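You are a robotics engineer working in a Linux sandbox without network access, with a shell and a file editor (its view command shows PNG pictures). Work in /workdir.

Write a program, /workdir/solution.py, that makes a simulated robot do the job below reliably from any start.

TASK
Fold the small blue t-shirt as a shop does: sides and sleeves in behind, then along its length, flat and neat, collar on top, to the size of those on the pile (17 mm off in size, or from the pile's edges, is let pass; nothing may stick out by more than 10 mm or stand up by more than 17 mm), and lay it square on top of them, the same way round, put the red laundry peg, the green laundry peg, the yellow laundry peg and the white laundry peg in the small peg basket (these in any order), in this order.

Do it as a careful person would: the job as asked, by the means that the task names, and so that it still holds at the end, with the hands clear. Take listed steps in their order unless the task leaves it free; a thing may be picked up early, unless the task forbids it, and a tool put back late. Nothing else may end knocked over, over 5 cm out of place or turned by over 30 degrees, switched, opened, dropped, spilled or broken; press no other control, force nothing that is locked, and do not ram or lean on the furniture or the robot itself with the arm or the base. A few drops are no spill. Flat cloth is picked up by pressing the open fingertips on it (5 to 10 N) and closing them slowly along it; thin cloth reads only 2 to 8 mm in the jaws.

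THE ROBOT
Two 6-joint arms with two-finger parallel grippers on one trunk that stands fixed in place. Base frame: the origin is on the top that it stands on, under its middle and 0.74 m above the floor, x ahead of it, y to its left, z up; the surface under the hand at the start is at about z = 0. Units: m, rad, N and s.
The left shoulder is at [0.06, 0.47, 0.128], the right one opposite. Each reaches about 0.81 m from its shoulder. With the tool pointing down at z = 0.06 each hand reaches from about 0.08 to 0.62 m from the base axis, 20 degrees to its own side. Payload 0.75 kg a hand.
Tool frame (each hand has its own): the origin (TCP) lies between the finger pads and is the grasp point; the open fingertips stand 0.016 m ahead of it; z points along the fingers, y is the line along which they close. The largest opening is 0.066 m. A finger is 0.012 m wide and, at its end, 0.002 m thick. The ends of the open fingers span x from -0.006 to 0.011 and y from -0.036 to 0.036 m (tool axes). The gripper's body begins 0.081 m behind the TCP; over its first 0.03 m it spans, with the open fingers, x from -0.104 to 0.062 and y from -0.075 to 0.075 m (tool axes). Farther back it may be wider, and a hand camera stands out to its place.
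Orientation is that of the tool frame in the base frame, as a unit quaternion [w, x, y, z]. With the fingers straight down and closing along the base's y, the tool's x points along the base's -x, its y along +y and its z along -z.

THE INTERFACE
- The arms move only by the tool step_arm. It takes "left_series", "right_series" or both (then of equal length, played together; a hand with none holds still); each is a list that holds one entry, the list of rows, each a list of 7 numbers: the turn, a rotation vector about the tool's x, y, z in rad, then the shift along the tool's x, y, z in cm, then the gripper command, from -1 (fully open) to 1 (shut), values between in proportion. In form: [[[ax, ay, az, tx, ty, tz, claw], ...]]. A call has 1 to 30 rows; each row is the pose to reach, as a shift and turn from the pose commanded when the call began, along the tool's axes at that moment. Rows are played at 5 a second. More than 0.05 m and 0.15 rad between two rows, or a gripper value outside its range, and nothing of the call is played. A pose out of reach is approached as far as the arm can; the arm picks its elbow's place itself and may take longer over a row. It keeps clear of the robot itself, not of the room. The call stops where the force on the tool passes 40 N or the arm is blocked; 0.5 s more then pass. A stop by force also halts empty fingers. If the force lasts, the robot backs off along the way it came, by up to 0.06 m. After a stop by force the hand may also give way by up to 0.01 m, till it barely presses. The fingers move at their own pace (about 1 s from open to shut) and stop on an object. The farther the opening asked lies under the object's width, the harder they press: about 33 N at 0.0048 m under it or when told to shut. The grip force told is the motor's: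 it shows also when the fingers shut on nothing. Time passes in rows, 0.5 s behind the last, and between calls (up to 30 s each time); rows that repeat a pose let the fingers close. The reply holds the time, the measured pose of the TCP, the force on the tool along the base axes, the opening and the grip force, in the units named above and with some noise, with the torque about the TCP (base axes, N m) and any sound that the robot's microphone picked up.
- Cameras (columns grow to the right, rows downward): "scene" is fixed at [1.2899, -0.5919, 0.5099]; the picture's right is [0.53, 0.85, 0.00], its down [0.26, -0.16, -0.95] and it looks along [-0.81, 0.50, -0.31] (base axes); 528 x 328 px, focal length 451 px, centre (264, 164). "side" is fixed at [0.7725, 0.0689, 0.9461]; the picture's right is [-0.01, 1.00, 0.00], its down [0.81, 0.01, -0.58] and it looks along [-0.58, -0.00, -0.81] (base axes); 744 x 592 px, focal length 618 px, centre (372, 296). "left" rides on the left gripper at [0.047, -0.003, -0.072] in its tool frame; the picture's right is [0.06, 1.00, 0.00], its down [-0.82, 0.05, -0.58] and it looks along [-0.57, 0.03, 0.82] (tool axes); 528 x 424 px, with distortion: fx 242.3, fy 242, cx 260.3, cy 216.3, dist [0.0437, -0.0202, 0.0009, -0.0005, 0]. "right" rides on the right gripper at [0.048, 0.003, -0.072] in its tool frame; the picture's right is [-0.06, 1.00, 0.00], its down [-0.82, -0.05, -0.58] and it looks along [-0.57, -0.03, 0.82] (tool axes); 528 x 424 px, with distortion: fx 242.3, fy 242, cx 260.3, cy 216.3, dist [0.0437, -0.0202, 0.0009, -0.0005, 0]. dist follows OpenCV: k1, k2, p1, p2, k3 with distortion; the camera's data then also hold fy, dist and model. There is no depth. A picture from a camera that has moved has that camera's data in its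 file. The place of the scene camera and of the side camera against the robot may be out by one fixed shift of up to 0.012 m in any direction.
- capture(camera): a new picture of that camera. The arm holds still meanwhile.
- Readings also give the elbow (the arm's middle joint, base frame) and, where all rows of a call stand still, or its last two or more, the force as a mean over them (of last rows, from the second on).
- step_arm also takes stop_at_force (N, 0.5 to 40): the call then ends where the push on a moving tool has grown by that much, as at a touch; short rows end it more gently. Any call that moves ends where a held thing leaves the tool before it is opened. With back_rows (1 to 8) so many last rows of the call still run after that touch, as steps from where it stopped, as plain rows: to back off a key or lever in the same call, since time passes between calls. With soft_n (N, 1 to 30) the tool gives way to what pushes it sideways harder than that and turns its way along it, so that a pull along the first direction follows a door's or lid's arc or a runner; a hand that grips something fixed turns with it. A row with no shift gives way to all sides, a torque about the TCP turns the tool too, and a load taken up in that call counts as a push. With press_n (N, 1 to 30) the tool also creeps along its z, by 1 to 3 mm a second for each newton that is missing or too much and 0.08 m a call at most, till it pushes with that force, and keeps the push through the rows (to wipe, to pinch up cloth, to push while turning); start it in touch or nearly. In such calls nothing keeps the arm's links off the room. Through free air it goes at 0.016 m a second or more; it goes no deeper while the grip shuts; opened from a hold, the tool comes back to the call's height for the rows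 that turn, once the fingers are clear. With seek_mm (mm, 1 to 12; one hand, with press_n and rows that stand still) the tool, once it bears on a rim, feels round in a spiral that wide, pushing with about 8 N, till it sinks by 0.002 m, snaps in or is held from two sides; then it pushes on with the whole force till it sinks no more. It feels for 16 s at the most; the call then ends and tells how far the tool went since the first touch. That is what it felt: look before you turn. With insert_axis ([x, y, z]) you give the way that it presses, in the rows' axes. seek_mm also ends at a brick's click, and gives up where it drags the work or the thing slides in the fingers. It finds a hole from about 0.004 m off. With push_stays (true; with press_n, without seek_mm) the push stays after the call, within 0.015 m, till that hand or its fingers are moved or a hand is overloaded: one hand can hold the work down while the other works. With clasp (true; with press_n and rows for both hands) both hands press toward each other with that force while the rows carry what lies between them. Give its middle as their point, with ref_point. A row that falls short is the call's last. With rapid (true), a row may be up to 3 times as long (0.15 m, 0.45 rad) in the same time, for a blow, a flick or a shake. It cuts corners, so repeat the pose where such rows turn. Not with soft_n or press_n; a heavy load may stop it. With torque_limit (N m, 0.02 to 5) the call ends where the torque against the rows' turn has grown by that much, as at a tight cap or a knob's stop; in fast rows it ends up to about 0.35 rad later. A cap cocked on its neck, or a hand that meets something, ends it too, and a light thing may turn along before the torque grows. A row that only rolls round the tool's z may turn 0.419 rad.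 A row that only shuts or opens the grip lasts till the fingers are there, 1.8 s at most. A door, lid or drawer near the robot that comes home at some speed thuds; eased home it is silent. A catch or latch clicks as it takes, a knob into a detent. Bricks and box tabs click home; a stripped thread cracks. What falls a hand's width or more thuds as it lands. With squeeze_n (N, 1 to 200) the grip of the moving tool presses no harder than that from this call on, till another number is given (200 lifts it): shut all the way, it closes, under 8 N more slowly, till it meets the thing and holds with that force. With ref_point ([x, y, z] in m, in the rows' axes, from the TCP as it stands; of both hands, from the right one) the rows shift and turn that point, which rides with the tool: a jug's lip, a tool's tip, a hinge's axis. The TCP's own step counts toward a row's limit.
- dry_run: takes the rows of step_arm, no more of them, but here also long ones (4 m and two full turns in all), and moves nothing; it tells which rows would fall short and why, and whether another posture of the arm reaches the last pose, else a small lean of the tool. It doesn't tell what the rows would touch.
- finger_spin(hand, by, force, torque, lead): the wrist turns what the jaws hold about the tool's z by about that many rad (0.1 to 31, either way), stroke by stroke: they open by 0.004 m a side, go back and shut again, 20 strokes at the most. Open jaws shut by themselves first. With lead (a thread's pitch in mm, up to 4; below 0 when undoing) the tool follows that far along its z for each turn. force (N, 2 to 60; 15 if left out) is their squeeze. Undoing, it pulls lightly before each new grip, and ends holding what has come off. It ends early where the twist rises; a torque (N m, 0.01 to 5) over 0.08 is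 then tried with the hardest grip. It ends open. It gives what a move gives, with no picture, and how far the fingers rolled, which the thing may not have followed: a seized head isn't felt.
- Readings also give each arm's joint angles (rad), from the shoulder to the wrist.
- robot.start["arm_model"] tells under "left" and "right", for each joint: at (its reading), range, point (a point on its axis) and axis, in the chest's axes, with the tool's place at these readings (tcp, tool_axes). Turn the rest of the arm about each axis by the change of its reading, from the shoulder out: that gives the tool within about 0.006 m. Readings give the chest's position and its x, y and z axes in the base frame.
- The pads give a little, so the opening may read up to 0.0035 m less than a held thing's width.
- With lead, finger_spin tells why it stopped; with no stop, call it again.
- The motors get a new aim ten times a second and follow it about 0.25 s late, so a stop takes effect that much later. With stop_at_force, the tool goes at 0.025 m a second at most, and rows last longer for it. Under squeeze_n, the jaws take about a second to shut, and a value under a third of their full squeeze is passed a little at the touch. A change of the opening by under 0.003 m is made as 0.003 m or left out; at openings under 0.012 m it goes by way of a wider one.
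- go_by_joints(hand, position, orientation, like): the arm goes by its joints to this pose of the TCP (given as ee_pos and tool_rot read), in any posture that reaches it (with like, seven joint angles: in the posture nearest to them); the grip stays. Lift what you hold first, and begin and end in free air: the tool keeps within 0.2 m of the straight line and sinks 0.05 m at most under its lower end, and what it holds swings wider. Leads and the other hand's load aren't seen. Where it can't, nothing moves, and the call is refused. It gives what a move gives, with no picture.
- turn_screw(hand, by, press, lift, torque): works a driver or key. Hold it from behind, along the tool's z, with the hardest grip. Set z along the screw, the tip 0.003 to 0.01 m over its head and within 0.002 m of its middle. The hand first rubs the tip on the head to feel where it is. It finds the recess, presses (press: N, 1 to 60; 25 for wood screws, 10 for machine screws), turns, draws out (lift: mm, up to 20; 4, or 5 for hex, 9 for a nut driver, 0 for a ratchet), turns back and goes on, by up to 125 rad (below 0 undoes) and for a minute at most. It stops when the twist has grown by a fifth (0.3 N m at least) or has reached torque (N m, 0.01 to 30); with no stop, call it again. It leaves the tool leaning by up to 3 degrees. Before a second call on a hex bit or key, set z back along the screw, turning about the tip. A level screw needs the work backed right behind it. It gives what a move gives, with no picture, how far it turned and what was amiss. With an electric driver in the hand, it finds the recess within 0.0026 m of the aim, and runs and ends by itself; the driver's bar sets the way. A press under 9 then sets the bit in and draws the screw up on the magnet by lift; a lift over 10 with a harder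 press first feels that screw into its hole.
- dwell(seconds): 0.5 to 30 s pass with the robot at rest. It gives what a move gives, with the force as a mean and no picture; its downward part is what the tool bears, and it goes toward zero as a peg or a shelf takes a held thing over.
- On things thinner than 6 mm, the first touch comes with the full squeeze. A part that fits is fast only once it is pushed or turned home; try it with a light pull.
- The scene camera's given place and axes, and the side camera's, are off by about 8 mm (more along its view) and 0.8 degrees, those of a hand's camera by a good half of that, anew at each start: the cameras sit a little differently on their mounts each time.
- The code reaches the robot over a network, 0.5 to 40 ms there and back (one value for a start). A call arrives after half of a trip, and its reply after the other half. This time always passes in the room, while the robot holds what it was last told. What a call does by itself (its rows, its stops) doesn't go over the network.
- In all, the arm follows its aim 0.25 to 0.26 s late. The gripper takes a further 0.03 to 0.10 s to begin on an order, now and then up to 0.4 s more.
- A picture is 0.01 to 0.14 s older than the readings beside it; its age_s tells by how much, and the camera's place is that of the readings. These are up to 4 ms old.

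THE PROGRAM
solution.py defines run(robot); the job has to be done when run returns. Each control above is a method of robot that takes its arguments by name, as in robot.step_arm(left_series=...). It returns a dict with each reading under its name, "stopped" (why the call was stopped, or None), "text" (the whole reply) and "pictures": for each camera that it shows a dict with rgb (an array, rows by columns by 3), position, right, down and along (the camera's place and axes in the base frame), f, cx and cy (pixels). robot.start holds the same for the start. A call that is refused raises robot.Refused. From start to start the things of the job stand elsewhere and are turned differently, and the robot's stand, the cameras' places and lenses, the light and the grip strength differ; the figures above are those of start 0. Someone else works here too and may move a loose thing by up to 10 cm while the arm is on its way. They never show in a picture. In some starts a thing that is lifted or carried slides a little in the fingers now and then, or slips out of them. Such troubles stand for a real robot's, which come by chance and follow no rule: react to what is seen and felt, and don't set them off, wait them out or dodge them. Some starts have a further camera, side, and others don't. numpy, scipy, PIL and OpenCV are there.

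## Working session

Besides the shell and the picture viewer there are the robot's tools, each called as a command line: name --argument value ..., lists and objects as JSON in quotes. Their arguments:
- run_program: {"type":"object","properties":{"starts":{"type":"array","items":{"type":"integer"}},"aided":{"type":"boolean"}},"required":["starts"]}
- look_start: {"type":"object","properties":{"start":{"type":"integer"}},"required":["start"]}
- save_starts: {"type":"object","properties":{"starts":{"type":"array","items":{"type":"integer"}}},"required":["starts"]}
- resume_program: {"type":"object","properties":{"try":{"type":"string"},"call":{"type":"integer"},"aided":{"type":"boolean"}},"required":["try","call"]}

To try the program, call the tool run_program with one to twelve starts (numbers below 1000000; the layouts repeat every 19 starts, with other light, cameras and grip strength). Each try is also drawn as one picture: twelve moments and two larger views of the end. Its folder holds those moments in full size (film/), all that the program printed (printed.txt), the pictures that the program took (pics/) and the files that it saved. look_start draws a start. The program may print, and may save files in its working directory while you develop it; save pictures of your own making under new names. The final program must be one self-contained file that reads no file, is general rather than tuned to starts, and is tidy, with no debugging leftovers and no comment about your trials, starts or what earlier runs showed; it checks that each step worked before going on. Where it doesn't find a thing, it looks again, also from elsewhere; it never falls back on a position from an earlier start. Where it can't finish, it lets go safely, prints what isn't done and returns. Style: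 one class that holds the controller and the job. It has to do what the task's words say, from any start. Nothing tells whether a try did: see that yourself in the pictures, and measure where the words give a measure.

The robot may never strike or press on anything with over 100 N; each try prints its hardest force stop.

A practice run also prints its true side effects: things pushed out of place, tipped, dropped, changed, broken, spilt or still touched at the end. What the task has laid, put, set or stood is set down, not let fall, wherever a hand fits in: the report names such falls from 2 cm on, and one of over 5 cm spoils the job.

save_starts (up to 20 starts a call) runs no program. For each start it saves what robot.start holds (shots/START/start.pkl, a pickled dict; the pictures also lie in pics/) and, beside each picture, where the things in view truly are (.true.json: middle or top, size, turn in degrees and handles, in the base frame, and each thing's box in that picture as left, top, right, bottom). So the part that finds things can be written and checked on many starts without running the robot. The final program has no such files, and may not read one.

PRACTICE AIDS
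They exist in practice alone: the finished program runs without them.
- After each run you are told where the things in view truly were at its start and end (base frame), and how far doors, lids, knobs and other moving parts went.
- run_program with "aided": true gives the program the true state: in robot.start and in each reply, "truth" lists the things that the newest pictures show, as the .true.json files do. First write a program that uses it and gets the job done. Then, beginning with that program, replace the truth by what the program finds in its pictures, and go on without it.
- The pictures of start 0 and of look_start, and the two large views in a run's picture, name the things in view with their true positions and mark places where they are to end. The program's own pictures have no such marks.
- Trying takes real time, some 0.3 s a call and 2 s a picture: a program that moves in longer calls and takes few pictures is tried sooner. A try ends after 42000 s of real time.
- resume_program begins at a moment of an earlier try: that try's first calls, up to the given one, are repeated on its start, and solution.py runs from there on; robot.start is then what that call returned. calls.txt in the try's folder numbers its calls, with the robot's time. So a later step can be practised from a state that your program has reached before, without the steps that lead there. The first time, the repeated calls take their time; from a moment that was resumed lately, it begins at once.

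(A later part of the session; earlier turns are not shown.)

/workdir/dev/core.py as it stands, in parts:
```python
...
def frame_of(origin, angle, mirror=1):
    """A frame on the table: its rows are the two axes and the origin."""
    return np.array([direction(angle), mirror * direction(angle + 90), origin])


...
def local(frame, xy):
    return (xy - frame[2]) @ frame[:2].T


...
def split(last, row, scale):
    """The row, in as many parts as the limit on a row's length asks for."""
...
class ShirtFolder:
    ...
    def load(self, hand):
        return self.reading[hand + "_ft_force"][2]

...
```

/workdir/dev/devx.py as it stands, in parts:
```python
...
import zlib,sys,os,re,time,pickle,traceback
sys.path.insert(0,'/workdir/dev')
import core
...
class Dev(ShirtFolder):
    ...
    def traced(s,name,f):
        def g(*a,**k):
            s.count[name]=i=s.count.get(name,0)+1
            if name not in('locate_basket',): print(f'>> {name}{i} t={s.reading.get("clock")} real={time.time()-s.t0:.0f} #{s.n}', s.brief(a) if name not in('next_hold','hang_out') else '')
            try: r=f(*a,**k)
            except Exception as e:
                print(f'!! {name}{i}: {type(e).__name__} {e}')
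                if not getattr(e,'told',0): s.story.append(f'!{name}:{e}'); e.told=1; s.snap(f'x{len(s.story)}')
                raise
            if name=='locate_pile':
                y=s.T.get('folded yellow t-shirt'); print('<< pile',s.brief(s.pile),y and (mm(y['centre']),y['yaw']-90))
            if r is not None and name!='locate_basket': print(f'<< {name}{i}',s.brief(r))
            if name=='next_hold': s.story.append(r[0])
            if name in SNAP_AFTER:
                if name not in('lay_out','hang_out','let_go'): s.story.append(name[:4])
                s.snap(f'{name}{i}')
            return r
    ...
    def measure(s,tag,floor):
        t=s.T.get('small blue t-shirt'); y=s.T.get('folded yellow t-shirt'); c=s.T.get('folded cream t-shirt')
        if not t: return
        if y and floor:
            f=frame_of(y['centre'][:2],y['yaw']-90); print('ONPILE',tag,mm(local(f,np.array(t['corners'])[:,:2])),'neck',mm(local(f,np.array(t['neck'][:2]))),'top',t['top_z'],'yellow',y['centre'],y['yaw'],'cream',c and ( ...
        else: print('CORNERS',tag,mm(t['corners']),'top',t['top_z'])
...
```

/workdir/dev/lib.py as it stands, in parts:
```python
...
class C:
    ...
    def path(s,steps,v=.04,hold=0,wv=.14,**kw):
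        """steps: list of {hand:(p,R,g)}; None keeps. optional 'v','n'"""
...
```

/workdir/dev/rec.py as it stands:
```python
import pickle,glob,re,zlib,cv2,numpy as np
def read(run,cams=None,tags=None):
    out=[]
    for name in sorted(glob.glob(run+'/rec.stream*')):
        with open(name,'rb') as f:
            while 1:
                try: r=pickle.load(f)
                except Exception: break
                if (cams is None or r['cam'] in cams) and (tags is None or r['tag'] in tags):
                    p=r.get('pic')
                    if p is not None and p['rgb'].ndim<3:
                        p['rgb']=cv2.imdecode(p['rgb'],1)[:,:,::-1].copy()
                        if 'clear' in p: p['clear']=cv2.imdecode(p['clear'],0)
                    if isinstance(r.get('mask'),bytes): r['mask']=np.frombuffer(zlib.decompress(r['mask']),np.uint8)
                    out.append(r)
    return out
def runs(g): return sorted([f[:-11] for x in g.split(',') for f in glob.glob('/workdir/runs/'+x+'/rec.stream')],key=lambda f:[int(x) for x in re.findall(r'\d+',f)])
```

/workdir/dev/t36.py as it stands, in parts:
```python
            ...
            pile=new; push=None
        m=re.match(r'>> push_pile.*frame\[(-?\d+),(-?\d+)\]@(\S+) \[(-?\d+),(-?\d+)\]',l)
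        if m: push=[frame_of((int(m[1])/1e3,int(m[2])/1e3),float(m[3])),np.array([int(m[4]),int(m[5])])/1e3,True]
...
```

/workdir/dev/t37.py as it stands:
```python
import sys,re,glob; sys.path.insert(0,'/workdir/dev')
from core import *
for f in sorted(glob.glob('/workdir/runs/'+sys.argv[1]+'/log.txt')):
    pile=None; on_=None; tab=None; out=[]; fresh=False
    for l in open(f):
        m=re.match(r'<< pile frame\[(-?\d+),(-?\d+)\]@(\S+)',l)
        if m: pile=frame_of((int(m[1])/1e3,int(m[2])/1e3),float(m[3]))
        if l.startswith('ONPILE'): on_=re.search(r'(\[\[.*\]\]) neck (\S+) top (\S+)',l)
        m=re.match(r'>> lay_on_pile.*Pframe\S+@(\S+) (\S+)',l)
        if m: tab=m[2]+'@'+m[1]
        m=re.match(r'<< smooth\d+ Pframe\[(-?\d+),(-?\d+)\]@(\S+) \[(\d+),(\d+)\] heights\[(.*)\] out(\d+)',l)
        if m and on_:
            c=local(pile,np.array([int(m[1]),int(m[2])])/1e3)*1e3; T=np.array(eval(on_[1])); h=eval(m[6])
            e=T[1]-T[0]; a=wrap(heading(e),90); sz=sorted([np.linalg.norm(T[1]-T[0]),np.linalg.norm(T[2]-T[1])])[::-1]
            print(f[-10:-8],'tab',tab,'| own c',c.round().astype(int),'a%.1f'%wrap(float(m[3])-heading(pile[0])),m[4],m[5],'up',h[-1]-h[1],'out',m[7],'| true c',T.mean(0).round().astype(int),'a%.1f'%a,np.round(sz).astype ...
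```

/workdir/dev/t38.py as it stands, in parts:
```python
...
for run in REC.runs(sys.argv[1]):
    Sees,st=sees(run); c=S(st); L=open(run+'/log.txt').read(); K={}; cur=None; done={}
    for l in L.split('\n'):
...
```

```bash
cd /workdir
cat > dev/t39.py <<'E'
# t39.py run : pile pushes with slab offsets
import sys,re,pickle,glob; sys.path.insert(0,'/workdir/dev')
from core import *
import rec as REC
for run in REC.runs(sys.argv[1]):
    T={}
    for name in sorted(glob.glob(run+'/rec.stream*')):
      with open(name,'rb') as f:
        while 1:
            try: r=pickle.load(f)
            except Exception: break
            T[r['n']]=r['truth']
    L=open(run+'/log.txt').read().split('\n'); n=0; out=[]; cur=None
    for l in L:
        m=re.match(r'#(\d+)',l)
        if m: n=int(m[1])
        if l.startswith('>> push_pile'): cur=[l.split()[-2]]
        elif cur is not None and m and 'step' in l and 'rapid' not in l:
            k=re.search(r'\| (\w) \[(.*?)\] e\[(.*?)\] F\[(.*?)\]',l); cur.append((k[1],eval(k[2]),eval(k[3]),eval(k[4]),'stop' in l))
        elif l.startswith('<< pile') and cur:
            t=T[min(k for k in T if k>=n)]; y,c=t.get('folded yellow t-shirt'),t.get('folded cream t-shirt')
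            o=np.round(1000*local(frame_of(y['centre'][:2],y['yaw']-90),np.array(c['centre'][:2]))).astype(int).tolist() if y and c else None
            out.append(f"  {cur[0][:6]:6} {cur[1][0]} z "+' '.join(f"{q[1][2]}{'S' if q[4] else ''}({q[3][2]:.0f})" for q in cur[1:] if q[1][2]<60)+f" -> {l.split()[2][5:]} cream{o}".replace(', ',',')); cur=None
    print(run[-3:]); print('\n'.join(out[int(sys.argv[2]):int(sys.argv[3])]))
E
python dev/t39.py 034_start98,034_start109,034_start100 0 16
```

```text
t98
  [0,-10 l z 35(6) 5(5) 2(6) 2(12) 6(-8) 5(-3) 4(-3) 6(2) -> [372,319]@3.1 cream[-14,-3]
  [0,-10 l z 35(4) 5(6) 2(9) 4(-8) 3(-0) 5(-5) 6(3) -> [374,236]@2.2 cream[-13,-2]
  [1000, l z 35(6) 6(6) 3(5) 3(21) 8(-10) 7(3) 5(3) 5(2) -> [434,237]@0.9 cream[-11,-1]
  [0,-10 l z 34(5) 6(5) 2(5) 2(12) 4(-8) 5(-1) 6(2) 2(2) -> [435,77]@2.9 cream[-13,-2]
  [0,-10 l z 33(5) 5(5) 2(8) 2(10) 3(-7) 5(2) 4(1) 2(-0) -> [437,-3]@2.3 cream[-12,-2]
  [0,100 r z 33(5) 6(8) 6(11) 6(-5) 6(2) 9(1) 8(2) -> [430,79]@14.6 cream[-12,-4]
  [0,100 r z 30(4) 6(5) 6(11) 6(-5) 9(0) 8(-1) 8(0) -> [419,174]@-3.4 cream[-10,1]
  [0,100 r z 26(1) 7(4) 6(6) 8(-4) 11(-1) 8(-0) 14(4) -> [422,223]@-4.6 cream[-10,2]
  [0,100 l z 21(-1) 4(2) 2(2) 2(8) 4(-5) 5(-3) 6(-3) 8(-2) -> [423,258]@-3.0 cream[-11,1]
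  [0,100 l z 21(-1) 5(2) 4(1) 4(3) 4(3) 17(-4) 6(-2) 6(-2) 13(0) -> [407,347]@21.3 cream[-11,0]
  [0,100 l z 24(-2) 10(4) 14(-6) 12(-2) 10(-3) 19(2) -> [398,436]@-3.9 cream[-9,-12]
  [0,-10 l z 33(5) 5(5) 2(6) 2(11) 4(-6) 2(-3) 4(-4) 8(2) -> [381,359]@-21.7 cream[-7,-1]
  [0,-10 l z 33(5) 5(4) 2(7) 2(11) 5(-8) 5(-3) 4(-4) 8(-3) -> [367,280]@1.2 cream[-12,-1]
  [0,100 l z 24(-3) 10(5) 12(-7) 12(-3) 10(-3) 21(6) -> [372,408]@-2.2 cream[-5,-67]
  [0,100 l z 34(5) 22(39) 23(9) 23(14) 23S(3) -> [372,408]@-2.2 cream[-5,-67]
  [0,100 l z 32(5) 23(36) 23(7) 23(13) 23(28) -> [372,411]@-2.0 cream[-6,-67]
100
  [0,-10 l z 34(6) 5(6) 2(8) 2(18) 6(-10) 6(-4) 5(-3) 5(2) -> [303,235]@3.0 cream[-14,-3]
  [1000, l z 35(7) 6(6) 4(13) 8(-10) 9(2) 5(6) 6(2) -> [436,238]@0.9 cream[-12,-2]
  [0,-10 l z 34(5) 5(4) 2(8) 2(12) 4(-8) 4(-0) 5(-2) 5(1) -> [437,79]@2.7 cream[-13,-3]
  [0,-10 l z 33(5) 4(5) 3(9) 2(14) 3(-7) 5(3) 5(0) 4(1) -> [439,-3]@2.6 cream[-14,-3]
  [0,100 r z 32(5) 5(5) 2(8) 2(12) 3(-5) 4(2) 5(0) 6(2) -> [430,86]@13.6 cream[-12,-4]
  [0,100 r z 30(5) 5(4) 3(6) 3(10) 4(-5) 5(-0) 7(0) 5(3) -> [418,184]@-4.1 cream[-11,0]
  [0,100 r z 29(0) 5(4) 3(4) 3(6) 7(-2) 5(-1) 6(-0) 6(4) -> [420,210]@-6.8 cream[-11,3]
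  [0,100 l z 21(1) 5(4) 4(3) 3(2) 2(7) 9(-6) 5(-3) 6(-2) 18(5) -> [426,250]@-4.8 cream[-11,0]
  [0,100 l z 19(-0) 1(2) 0(6) 0(-7) 3(-1) 3(-1) 4(-3) -> [410,352]@19.7 cream[-12,-1]
  [0,100 l z 24(-2) 10(5) 15(-5) 11(-3) 11(-3) 21(1) -> [401,442]@-3.6 cream[-8,-46]
  [0,-10 l z 34(5) 5(5) 2(7) 1(14) 3(-7) 1(-2) 3(-4) 8(-0) -> [385,364]@-23.4 cream[-1,-7]
  [0,-10 l z 33(5) 4(6) 2(7) 2(10) 4(-7) 2(-4) 5(-4) 7(-2) -> [375,281]@0.2 cream[-6,-2]
  [0,100 l z 29(4) 5(5) 1(7) 1(13) 2(-5) 1(-1) 3(-3) 9(-4) -> [375,365]@-5.0 cream[-5,2]
  [-1000 l z 15(5) 8(2) -1(-3) 8(-2) 18(5) -> [318,369]@-0.5 cream[10,-1]
109
  [0,-10 l z 31(5) 4(4) 2(8) 1(11) 4(-8) 3(-3) 4(-3) 8(-4) -> [304,422]@2.3 cream[-14,-4]
  [0,-10 l z 36(5) 5(5) 3(14) 7(-9) 4(-4) 6(-4) 7(2) -> [308,263]@2.6 cream[-14,-2]
  [1000, l z 35(6) 5(6) 4(22) 10(-9) 11(6) 5(11) 7(3) -> [435,267]@1.2 cream[-11,-1]
  [0,-10 l z 33(5) 5(4) 4(13) 6(-8) 7(-1) 6(-1) 7(2) -> [436,236]@2.6 cream[-13,-2]
  [0,-10 l z 34(6) 4(4) 4(15) 5(-8) 6(-1) 7(2) 5(3) -> [439,78]@2.3 cream[-12,-2]
  [0,-10 l z 32(5) 5(4) 4(9) 7(-5) 8(1) 8(2) 5(1) -> [440,7]@2.5 cream[-13,-1]
  [0,100 r z 30(4) 6(4) 5(11) 8(-5) 10(1) 7(1) 9(2) -> [426,90]@14.2 cream[-13,-4]
  [0,100 r z 30(5) 4(7) 4(10) 5(-5) 7(1) 7(2) 7(2) -> [418,179]@-3.7 cream[-11,2]
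  [0,100 r z 28(1) 5(4) 4(11) 4(-4) 7(-1) 7(-0) 16(6) -> [422,230]@-4.6 cream[-11,3]
  [0,100 l z 18(-1) 7(3) 13(-6) 11(-2) 12(-1) 23(4) -> [401,347]@22.0 cream[-32,-80]
  [0,100 l z 24(-2) 22(25) 24(-3) 23(7) 22(15) -> [401,353]@20.2 cream[-30,-79]
  [0,100 l z 25(-2) 23(26) 24(-2) 23(8) 23(16) -> [404,363]@16.7 cream[-29,-77]
  [0,100 l z 30(4) 23(37) 24(-1) 24(10) 23(22) -> [403,369]@16.5 cream[-28,-76]
```

```bash
cd /workdir; python dev/t37.py '034*'; grep -h "^fold_and_stack\|<< smooth" runs/034_start{103,107,108}/log.txt | cut -c1-130 | uniq; n=$(grep -n "!! pinch" runs/034_start106/log.txt | head -1 | cut -d: -f1); grep -n "!! pinch" runs/034_start106/log.txt | tr '\n' ' '; echo; sed -n "$((n-7)),$((n))p" runs/034_start106/log.txt | cut -c1-200; n=$(grep -n "!! smooth" runs/034_start108/log.txt | head -1 | cut -d: -f1); sed -n "$((n-7)),$((n))p" runs/034_start108/log.txt | grep -v TEXT | cut -c1-200
```

```text
00 tab [232,176]@2.5 | own c [ 5 -1] a-2.4 231 186 up 6 out 6 | true c [ 9 -1] a-2.4 [221 165] top 0.074
01 tab [238,183]@0.6 | own c [4 1] a-0.2 236 197 up 8 out 10 | true c [13  4] a0.7 [205 157] top 0.074
02 tab [231,180]@6.7 | own c [ 2 -4] a-0.4 227 191 up 9 out 5 | true c [ 4 -8] a1.7 [219 166] top 0.075
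04 tab [231,180]@4.6 | own c [ 0 -2] a-1.7 234 195 up 8 out 8 | true c [8 4] a0.4 [200 160] top 0.072
05 tab [225,184]@0.8 | own c [ 2 -3] a-0.2 229 192 up 10 out 4 | true c [10 -8] a2.1 [202 160] top 0.076
07 tab [232,184]@-1.7 | own c [-3 -4] a0.8 232 200 up 9 out 13 | true c [-2 -2] a7.7 [192 157] top 0.074
09 tab [240,190]@3.4 | own c [2 0] a-1.7 241 199 up 10 out 10 | true c [ 4 -6] a-4.8 [219 168] top 0.072
98 tab [235,177]@0.3 | own c [ 6 -2] a-1.5 232 185 up 7 out 7 | true c [13 -2] a-1.1 [207 160] top 0.074
99 tab [229,181]@1.1 | own c [3 0] a-1.2 230 188 up 6 out 7 | true c [ 8 -6] a3.7 [205 156] top 0.075
<< smooth1 Pframe[170,-4]@2.5 [233,172] heights[18,26,30,32,32] out3 True
fold_and_stack: it is not of the pile's size
<< smooth2 Pframe[164,-8]@0.6 [230,174] heights[20,24,28,32,32] out5 True
fold_and_stack: it is not of the pile's size
<< smooth1 Pframe[174,3]@1.9 [233,172] heights[18,26,30,30,32] out2 True
fold_and_stack: it is not of the pile's size
<< smooth2 Pframe[178,-4]@-1.8 [233,184] heights[18,24,28,32,32] out6 True
<< smooth3 Pframe[439,-6]@4.5 [232,200] heights[56,63,68,70,72] out13 True
fold_and_stack: something sticks out
fold_and_stack: the fingertips are too high to push the whole pile
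fold_and_stack: the move ended early (stopped in row 3 (left hand): the force on the tool passed its limit at 40 N (the readings a
fold_and_stack: the move ended early (stopped in row 2 (left hand): the force on the tool passed its limit at 42 N (the readings a
fold_and_stack: the move ended early (stopped in row 3 (left hand): the force on the tool passed its limit at 40 N (the readings a
<< smooth1 Pframe[179,-1]@-0.2 [232,174] heights[20,27,30,33,33] out3 True
fold_and_stack: it is not of the pile's size
fold_and_stack: the move ended early (out of reach)
95:!! pinch1: Hitch the fingers are empty 148:!! pinch4: Hitch the fingers are empty 350:!! pinch14: Hitch the fingers are empty 386:!! pinch15: Hitch the fingers are empty 421:!! pinch16: Hitch the fingers are empty 585:!! pinch24: Hitch the fingers are empty 783:!! pinch34: Hitch the fingers are empty 
#104 step t 171.8 r2   rapid | l [301,361,266] e[1,1,1] F[-1.7,-0.7,2.2] w66.0 
>> pinch1 t=171.8 real=300 #104 ({right:([284,130,6] yaw20lean[32, 12] [0,-1000])})
#105 step t 174.0 r2   rapid | r [253,101,82] e[-2,-1,-8] F[-2.5,-16.9,-2.5] w33.8 
#106 step t 175.3 r8    | r [289,113,30] e[0,-2,-6] F[-5.2,-18.5,1.3] w33.8 
#107 step t 176.2 r17    | r [290,114,9] e[0,-1,3] F[0.1,5.5,5.4] w33.8 
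#108 step t 176.9 r18    | r [290,114,9] e[1,0,4] F[-2.3,-3.4,7.0] w33.8 
#109 step t 179.2 r47    | r [285,132,11] e[0,1,-1] F[0.7,4.4,1.4] w0.0 
!! pinch1: Hitch the fingers are empty
#534 step t 818.5 r11    | l [94,-34,12] e[1,1,3] F[0.1,-7.4,2.6] w23.7 
#535 step t 819.2 r10    | l [94,-35,11] e[1,1,4] F[1.5,-6.1,3.7] w23.7 
#536 step t 820.4 r16    | l [94,-35,11] e[1,1,4] F[0.7,-5.8,3.9] w23.7 
#537 step t 821.5 r13    | l [93,-36,76] e[0,0,-1] F[0.1,-1.4,-5.6] w23.7 
#538 step t 822.2 r5  OOR rapid | l [94,-47,111] e[-98,-33,4] F[0.6,17.4,-1.7] w23.7 
#539 go_b t 823.0 r1    
!! smooth2: Hitch the move ended early (out of reach)
```

```bash
cd /workdir; ls; wc -l dev/parts/*.py dev/core.py; cat solution.py
```

```text
dev
pics
runs
shots
solution.py
start0
   355 dev/parts/a_geo.py
   454 dev/parts/b_vis.py
   260 dev/parts/c_ctl.py
   574 dev/parts/d_job.py
  1643 dev/core.py
  3286 total
import sys; sys.path.insert(0,'/workdir/dev')
from devx import *
def run(robot):
    c=Dev(robot); c.cap=9000
    def job():
        c.do_job()
        if c.stacked: c.see_packet(c.pile[2],PILE_TOP); c.stand_by(LEFT)
    c.go(job)
```

```bash
cd /workdir; cat dev/parts/a_geo.py
```

```text
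"""Fold the blue t-shirt, lay it on the pile, then put the pegs in the basket."""

from collections import namedtuple
from contextlib import suppress

import cv2
import numpy as np
from scipy import ndimage
from scipy.spatial.transform import Rotation as Rot

# The robot. Hand positions are those of the fingertips; angles are in degrees, joints in radians.
LEFT, RIGHT = "left", "right"
HANDS = (LEFT, RIGHT)
SIDE = {LEFT: 1, RIGHT: -1}
SHOULDER = {h: np.array([0.06, 0.47 * SIDE[h], 0.128]) for h in HANDS}
FINGERTIP = 0.016
UPPER_ARM, FOREARM, HAND_LENGTH = 0.306, 0.300, 0.1997 + FINGERTIP
FRICTION = np.array([0.004, 0.015, 0.008, 0.003, 0.004, 0.006])  # how far each joint trails
SAG = np.array([0, 0.008, 0.004, 0, 0.008, 0])
STIFFNESS = 2500  # N/m at the fingertips
FULL_OPENING = 0.066
MOST_ROLL = 125
MAST_RADIUS, FOOT_RADIUS = 0.03, 0.11
LENS = np.array([0.047, 0, -0.072 - FINGERTIP])  # the hand camera's place in the tool's axes
HAND_BALLS = np.array([[0, 0.055, -0.11, 0.026], [0, -0.055, -0.11, 0.026], [-0.075, 0, -0.115, 0.034],
                       [0.045, 0, -0.10, 0.02], [0, 0, -0.12, 0.04], [0, 0, -0.17, 0.04], [0, 0, -0.216, 0.04]])
UP = np.array([0.0, 0.0, 1.0])
DOWN = Rot.from_matrix(np.diag([-1.0, 1.0, -1.0]))

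# Poses for looking, as x, y, z, roll and outward lean of the left hand; the right hand mirrors them.
OVERLOOK = (0.27, 0.20, 0.44, 158, 44)
STAND_BY = (0.30, 0.36, 0.265, 0, 0)
TOUR = ((0.30, 0.22, 0.265, 0, 0), (0.25, 0.25, 0.175, -20, -12), (0.28, 0.18, 0.185, -80, 10),
        (0.33, 0.35, 0.285, -150, 20), (0.245, 0.175, 0.385, -158, 32), (0.36, 0.20, 0.185, -158, 10),
        (0.38, 0.42, 0.245, -60, 0), (0.30, 0.18, 0.285, 70, 10), (0.34, 0.15, 0.175, 100, 15),
        (0.255, 0.165, 0.225, 158, 35), (0.30, 0.34, 0.345, 158, 25), (0.245, 0.195, 0.405, 158, 32))

# The top view of the table: rows run along x, columns along y.
CELL = 0.0015
MAP_X = np.arange(-0.20, 0.68, CELL)
MAP_Y = np.arange(-0.66, 0.78, CELL)
WOOD = np.array([150.0, 110.0, 75.0])  # every picture is balanced so that the table has this colour
WICKER = np.array([153.0, 116.0, 66.0])

# The shirt, measured along it from the hem (s) and across it from its middle (t).
HALF_SHIRT = np.array([(0, 0.158), (0.26, 0.158), (0.25, 0.18), (0.335, 0.232), (0.39, 0.15), (0.436, 0.05)])
SHIRT = np.vstack([HALF_SHIRT, [(0.428, 0)], HALF_SHIRT[::-1] * (1, -1)])
SHIRT_LENGTH = 0.436
PILE_SIZE, PILE_TOP, PILE_EDGE = np.array([0.229, 0.189]), 0.042, 0.033
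MOST_OFF, MOST_OUT, MOST_UP = 0.015, 0.01, 0.014  # what is let pass: off in size or place, sticking out, standing up

# How it is handled.
MOST_ROUNDS, MOST_MOVES = 6, 20
BITE = 0.021  # how much of an edge a pinch takes
FOLD_LINES = np.array([0.091, 0.087])  # at the two grips; narrower at the shoulders, which spread on the pile
STRIP_WIDTHS = (0.186, 0.174)  # at the hem and at the neck
FOLD_BULGE, LENGTH_SLACK = 0.012, 0.023  # what the rounding of the folds adds to the width and takes from the length
FOLD_GRIPS, TURN_GRIPS = np.array([0.028, 0.39]), np.array([0.045, 0.405])
SHOULDER_GRIP = 0.392
SCOOP, SCOOP_LEAN, SCOOP_INSET, SCOOP_PIN = 0.028, 30, 0.036, 0.01
DRAG_LAG, DRAG_SKEW = 0.008, 1.2  # by how much the shirt trails and swings when drawn onto the pile
PUSH_MIDDLE, PUSH_DEPTH = np.array([-0.004, 0]), np.array([0.125, 0.093])  # where the fingertips meet the pile
PUSH_TURN, PUSH_CLEARANCE = 300, 0.003  # how far a push can turn the pile in a metre; its height over the table
PUSH_LEANS = (24, 28, 20, 32, 16, 36, 40, 44, 48, 12)

# Pegs and basket, and where they wait while the shirt needs the room.
PEG_LENGTH, PEG_WIDTH, PEG_TOP = 0.076, 0.016, 0.013
PEG_COLOURS = {"red": (0.88, -0.22), "green": (-0.3, -0.53), "yellow": (0.25, -0.92), "white": (0.06, -0.11)}
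PEG_LIMIT = -0.372
BASKET_RADIUS, BASKET_TOP, BASKET_FLOOR = 0.093, 0.05, 0.006
BASKET_PARK, BASKET_LANE = np.array([-0.08, -0.21]), np.array([0.06, -0.21])


# The folded shirt as it is seen. Its frame's first axis runs from the collar to the fold.
Packet = namedtuple("Packet", "frame size heights sticks_out print_up")


class Hitch(Exception):
    """A step has not worked; it may when tried again."""


class Spoilt(Hitch):
    """The folding has to start afresh."""


# ---------------------------------------------------------------- geometry

def unit(v):
    return np.asarray(v, float) / max(np.linalg.norm(v), 1e-9)


def heading(v):
    return np.degrees(np.arctan2(v[1], v[0]))


def direction(degrees):
    return np.stack([np.cos(np.radians(degrees)), np.sin(np.radians(degrees))], -1)


def wrap(degrees, period=360):
    return (degrees + period / 2) % period - period / 2


def at(xy, z):
    return np.array([xy[0], xy[1], z], float)


def frame_of(origin, angle, mirror=1):
    """A frame on the table: its rows are the two axes and the origin."""
    return np.array([direction(angle), mirror * direction(angle + 90), origin])


def on(frame, s, t):
    return np.multiply.outer(s, frame[0]) + np.multiply.outer(t, frame[1]) + frame[2]


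def local(frame, xy):
    return (xy - frame[2]) @ frame[:2].T


def corners(frame, size):
    return on(frame, *(np.array([[1, 1, -1, -1], [1, -1, -1, 1]]) * size[:, None] / 2))


def rotated(v, angle):
    return v @ frame_of((0, 0), angle)[:2]


def bearing(hand, p):
    """Heading of a point as seen from the hand's shoulder."""
    return heading(np.asarray(p[:2]) - SHOULDER[hand][:2])


def tool(yaw, lean=(0, 0)):
    """Fingers down and closing across `yaw`, then pointed aside by the vector `lean`."""
    tilt = np.asarray(lean, float) @ [[0, -1, 0], [1, 0, 0]]
    return Rot.from_rotvec(tilt, degrees=True) * Rot.from_rotvec(np.multiply.outer(yaw, UP), degrees=True) * DOWN


def attitude(rot):
    """The yaw and the lean that `tool` makes this rotation from."""
    z = rot.apply(UP)
    lean = np.degrees(np.arccos(np.clip(-z[2], -1, 1))) * unit(z[:2])
    return (tool(0, lean).inv() * rot).as_rotvec(degrees=True)[2] * -1, lean


def stance_of(hand, p, rot):
    """Roll, outward lean and sideways lean against the arm's own plane."""
    own, (yaw, lean) = bearing(hand, p), attitude(rot)
    return np.array([wrap(yaw - own), *local(frame_of((0, 0), own), lean)])


def from_stance(hand, p, stance):
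    own = bearing(hand, p)
    return tool(own + stance[0], on(frame_of((0, 0), own), stance[1], stance[2]))


def joints_of(hand, p, rot):
    """The six joint angles of one or many poses, and the wrist's distance from the shoulder."""
    w = p - HAND_LENGTH * rot.apply(UP) - SHOULDER[hand]
    span = np.linalg.norm(w, axis=-1)
    d = np.clip(span, 0.05, UPPER_ARM + FOREARM - 1e-4)
    waist, rise = np.arctan2(w[..., 1], w[..., 0]), np.arctan2(w[..., 2], np.hypot(w[..., 0], w[..., 1]))
    upper = rise + np.arccos((d * d + UPPER_ARM ** 2 - FOREARM ** 2) / (2 * d * UPPER_ARM))
    fore = rise - np.arccos((d * d + FOREARM ** 2 - UPPER_ARM ** 2) / (2 * d * FOREARM))
    m = (Rot.from_euler("ZY", np.stack([waist, -fore], -1)).inv() * rot * Rot.from_euler("y", -np.pi / 2)).as_matrix()
    twist, roll = np.arctan2(m[..., 1, 0], -m[..., 2, 0]), np.arctan2(m[..., 0, 1], m[..., 0, 2])
    return np.stack([waist, upper, fore - upper, twist, np.arccos(np.clip(m[..., 0, 0], -1, 1)), roll], -1), span


def pose_of(hand, q):
    """The pose for one or many sets of joint angles."""
    waist, upper, elbow, twist, pitch, roll = np.asarray(q).T
    fore = upper + elbow
    r = UPPER_ARM * np.cos(upper) + FOREARM * np.cos(fore)
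    z = UPPER_ARM * np.sin(upper) + FOREARM * np.sin(fore)
    rot = (Rot.from_euler("ZY", np.stack([waist, -fore], -1))
           * Rot.from_euler("XYX", np.stack([twist, pitch, roll], -1)) * Rot.from_euler("y", np.pi / 2))
    wrist = SHOULDER[hand] + np.stack([r * np.cos(waist), r * np.sin(waist), z], -1)
    return wrist + HAND_LENGTH * rot.apply(UP), rot


def offset_pose(hand, p, rot, offsets):
    """The pose that results when the joints are turned on by small offsets."""
    q = joints_of(hand, p, rot)[0]
    moved, turned = pose_of(hand, q + offsets)
    return p + moved - pose_of(hand, q)[0], turned


def balls_of(p, rot):
    """Centres of the balls that stand for the hand's bulk."""
    return p + np.einsum("...ij,bj->...bi", rot.as_matrix(), HAND_BALLS[:, :3])


def strain(hand, p, rots):
    """By about how many metres poses exceed the arm's reach or come too near mast and table."""
    q, span = joints_of(hand, p, rots)
    balls, radii = balls_of(p, rots), HAND_BALLS[:, 3]
    wrist, shoulder = balls[..., -1, :2], SHOULDER[hand][:2]
    share = np.clip(-(wrist - shoulder) @ shoulder / ((wrist - shoulder) ** 2).sum(-1), 0, 1)
    excess = [span - 0.575, 0.22 - span, 0.1 * (0.3 - q[..., 4]), 0.1 * (q[..., 4] - 2.05),
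              0.1 * (abs(q[..., 3]) - 1.35), 0.1 * (abs(q[..., 5]) - 2.5), 0.1 * (q[..., 1] - 2.2),
              (radii + MAST_RADIUS + 0.015 - np.hypot(balls[..., 0], balls[..., 1])).max(-1),
              0.045 + MAST_RADIUS - np.linalg.norm(shoulder + share[..., None] * (wrist - shoulder), axis=-1),
              (radii + np.where(balls[..., 0] - radii < 0.015, BASKET_TOP + 0.008, 0.002) - balls[..., 2]).max(-1)]
    return np.maximum(excess, 0).sum(0)


def easy_pose(hand, p, yaw=None, lean=(0, 0)):
    """The pose at p nearest to the wanted yaw and lean that the arm can take."""
    p, own = np.asarray(p, float), bearing(hand, p)
    yaw = own + (0 if yaw is None else np.clip(wrap(yaw - own), -MOST_ROLL, MOST_ROLL))
    if not strain(hand, p, tool(yaw, lean)):
        return p, tool(yaw, lean)
    turn, size, way = (a.ravel() for a in np.meshgrid([0, -20, 20, -45, 45], np.arange(0, 91, 5), np.arange(0, 360, 20)))
    rots = tool(np.clip(yaw + turn, own - MOST_ROLL, own + MOST_ROLL), lean + size[:, None] * direction(own + way))
    return p, rots[int(np.argmin(size + 1.2 * abs(turn) + 5000 * strain(hand, p, rots)))]


def level_pose(hand, spot, yaw, leeway, lean=0):
    """A pose that sets both fingertips level on a spot of the table, turned by no more than
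    `leeway` from `yaw` and leaned about the closing line; None if the arm has none."""
    turn, tilt = (a.ravel() for a in np.meshgrid(np.linspace(-leeway, leeway, 13), np.arange(-30, 51, 4)))
    rots = tool(yaw + turn, tilt[:, None] * direction(yaw + turn))
    excess = strain(hand, at(spot, 0.008), rots) + (abs(wrap(yaw + turn - bearing(hand, spot))) > MOST_ROLL)
    best = int(np.argmin(abs(tilt - lean) + abs(turn) + 1e5 * excess))
    return None if excess[best] else (touching(spot, rots[best]), rots[best])


def touching(spot, rot, z=0.0):
    """The hand's position when the fingertips' lowest edge lies on a spot."""
    edge = rot.apply([1, 0, 0])
    return at(spot, z) - edge * np.clip(0.0025 - 0.06 * edge[2], -0.006, 0.011)


def claw(opening):
    return float(np.clip(1 - 2 * opening / FULL_OPENING, -1, 1))


def viewpoint(hand, x, y, z, roll, lean):
    p = np.array([x, y * SIDE[hand], z])
    return p, from_stance(hand, p, (roll * SIDE[hand], lean, 0)), FULL_OPENING


def viewing_pose(hand, point, distance):
    """The pose in which the camera looks between the fingers at a point, as nearly from above as the arm can."""
    own = bearing(hand, point)
    for tilt in np.arange(0, 41, 4)[:, None] * direction(own):
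        rot = tool(own + 140 * SIDE[hand], tilt) * Rot.from_euler("y", 50, degrees=True)
        p = point - distance * tool(0, tilt).apply(UP) - rot.apply(LENS)
        if not strain(hand, p, rot):
            break
    return p, rot, FULL_OPENING


def rows_to(begin, step, speed, turn):
    """Rows from `begin` to the goals of one step, all hands arriving together."""
    end = {h: [old if new is None else new for old, new in zip(begin[h], (*step.get(h, ()), None, None, None))] for h in begin}
    stances = {h: (stance_of(h, *begin[h][:2]), stance_of(h, *end[h][:2])) for h in begin}

    def between(h, f):
        p = begin[h][0] + f * (end[h][0] - begin[h][0])
        rot = from_stance(h, p, stances[h][0] + f * (stances[h][1] - stances[h][0]))
        return p, rot, begin[h][2] + f * (end[h][2] - begin[h][2]) if step.get("ramp") else end[h][2]

    count = max(step.get("rows", 1), *(int(np.ceil(np.linalg.norm(end[h][0] - begin[h][0]) / speed - 0.01)) for h in begin))
    while True:
        rows = [{h: between(h, k / count) for h in begin} for k in range(count + 1)]
        widest = max((a[h][1].inv() * b[h][1]).magnitude() for h in begin for a, b in zip(rows, rows[1:]))
        if widest <= turn:
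            return rows[1:]
        count = max(count + 1, int(count * widest / turn))


def split(last, row, scale):
    """The row, in as many parts as the limit on a row's length asks for."""
    turns = {h: (last[h][1].inv() * row[h][1]).as_rotvec() for h in row}
    size = max(max(np.linalg.norm(row[h][0] - last[h][0]) / 0.047, np.linalg.norm(turns[h]) / 0.145) for h in row)
    count = max(1, int(np.ceil(size / scale)))
    return [{h: (last[h][0] + f * (row[h][0] - last[h][0]), last[h][1] * Rot.from_rotvec(f * turns[h]), row[h][2])
             for h in row} for f in np.arange(1, count + 1) / count]


def fit_lag(senses, lags):
    """For each joint, the part of its lag that goes with the sense of its last move, and the steady part."""
    return np.array([np.linalg.solve([[s @ s + 1, s.sum()], [s.sum(), len(s) + 1]], [s @ d, d.sum()])
                     for s, d in zip(senses, lags)]).T


def steady_turn(frame, shift, turn, shares):
    """Frames along the arc that shifts a frame and turns it by an angle."""
    return [frame_of(frame[2] + f * rotated(shift, (f - 1) * turn / 2), heading(frame[0]) + f * turn) for f in shares]


def push_plan(pile, goal, way, steer):
    """The frames that a push along `way`, one of the pile's own axes, takes it through toward a goal,
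    and the point to push at. The pile goes as it heads, so it is steered, by up to `steer` degrees."""
    onward, aside = local(frame_of(pile[2], heading(way @ goal[:2])), goal[2])
    angle, wanted, length = wrap(heading(pile[0]) - heading(goal[0])), 0, onward
    if steer and onward > 0.1 and abs(aside - onward * np.radians(angle) / 2) > 0.008:
        length = min(onward / 2, 0.12)
        limit = min(steer, PUSH_TURN * (onward - length))
        wanted = np.clip((2 * np.degrees(aside) - length * angle) / onward, -limit, limit)
    length = np.clip(length, min(abs(wanted - angle) / PUSH_TURN, 0.03) + 0.001, 0.16)
    turn = np.clip(wanted - angle, -PUSH_TURN * length, PUSH_TURN * length)
    course = rotated(way, heading(pile[0]) + turn / 2)
    point = PUSH_MIDDLE - PUSH_DEPTH * way - 0.0064 * np.radians(turn) / length * rotated(way, 90)
    return steady_turn(pile, length * course, turn, np.linspace(0, 1, 2 + int(length / 0.03))), point


def pushing_poses(hand, frames, point, way, flip):
    """The hand's poses for a push, from just before the pile and as far as the arm can follow."""
    poses = []
    for frame, gap in [(frames[0], 0.028)] + [(frame, 0) for frame in frames]:
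        ahead, spot = way @ frame[:2], on(frame, *(point - gap * way))
        rots = tool(np.full(len(PUSH_LEANS), heading(ahead) + flip), np.outer(PUSH_LEANS, ahead))
        easy = np.flatnonzero(strain(hand, at(spot, 0.008), rots) == 0)
        if not len(easy):
            break
        rot = rots[int(easy[0])]
        poses.append((at(spot, touching(spot, rot)[2]), rot))
    return poses


def bar(middle, angle):
    """Points along a peg."""
    return middle + np.linspace(-0.5, 0.5, 9)[:, None] * PEG_LENGTH * direction(angle)


def free_place(bars, front):
    """A place and heading at the table's right end that keeps a finger's room from these pegs."""
    for y, angle, margin in ((-0.475, 90, 0.03), (-0.395, 0, 0.055)):
        for x in np.arange(0.26, front - margin, 0.005):
            spot = np.array([x, y])
            if np.linalg.norm(bar(spot, angle)[:, None] - np.vstack(bars), axis=2).min() > 0.035:
                return spot, angle
    raise Hitch("there is no room to lay a peg aside")


def peg_pose(spot, angle):
    """The right hand's pose for taking a peg."""
    own = bearing(RIGHT, spot)
    yaw = own + wrap(angle - own, 180)
    p, rot = easy_pose(RIGHT, at(spot, 0.005), yaw)
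    return p + 0.012 * abs(rot.apply([0, 1, 0])[2]) * UP, rot


def turned_to(spot, rot, angle):
    """The right hand's rotation turned about the upright by an angle, or by half a turn
    more or less where that suits the arm better."""
    rots = Rot.from_rotvec(np.outer(angle + np.array([0, 180]), UP), degrees=True) * rot
    p = at(spot, 0.02)
    return rots[int(np.argmin(abs(joints_of(RIGHT, p, rots)[0][:, 5]) + 100 * strain(RIGHT, p, rots)))]
```

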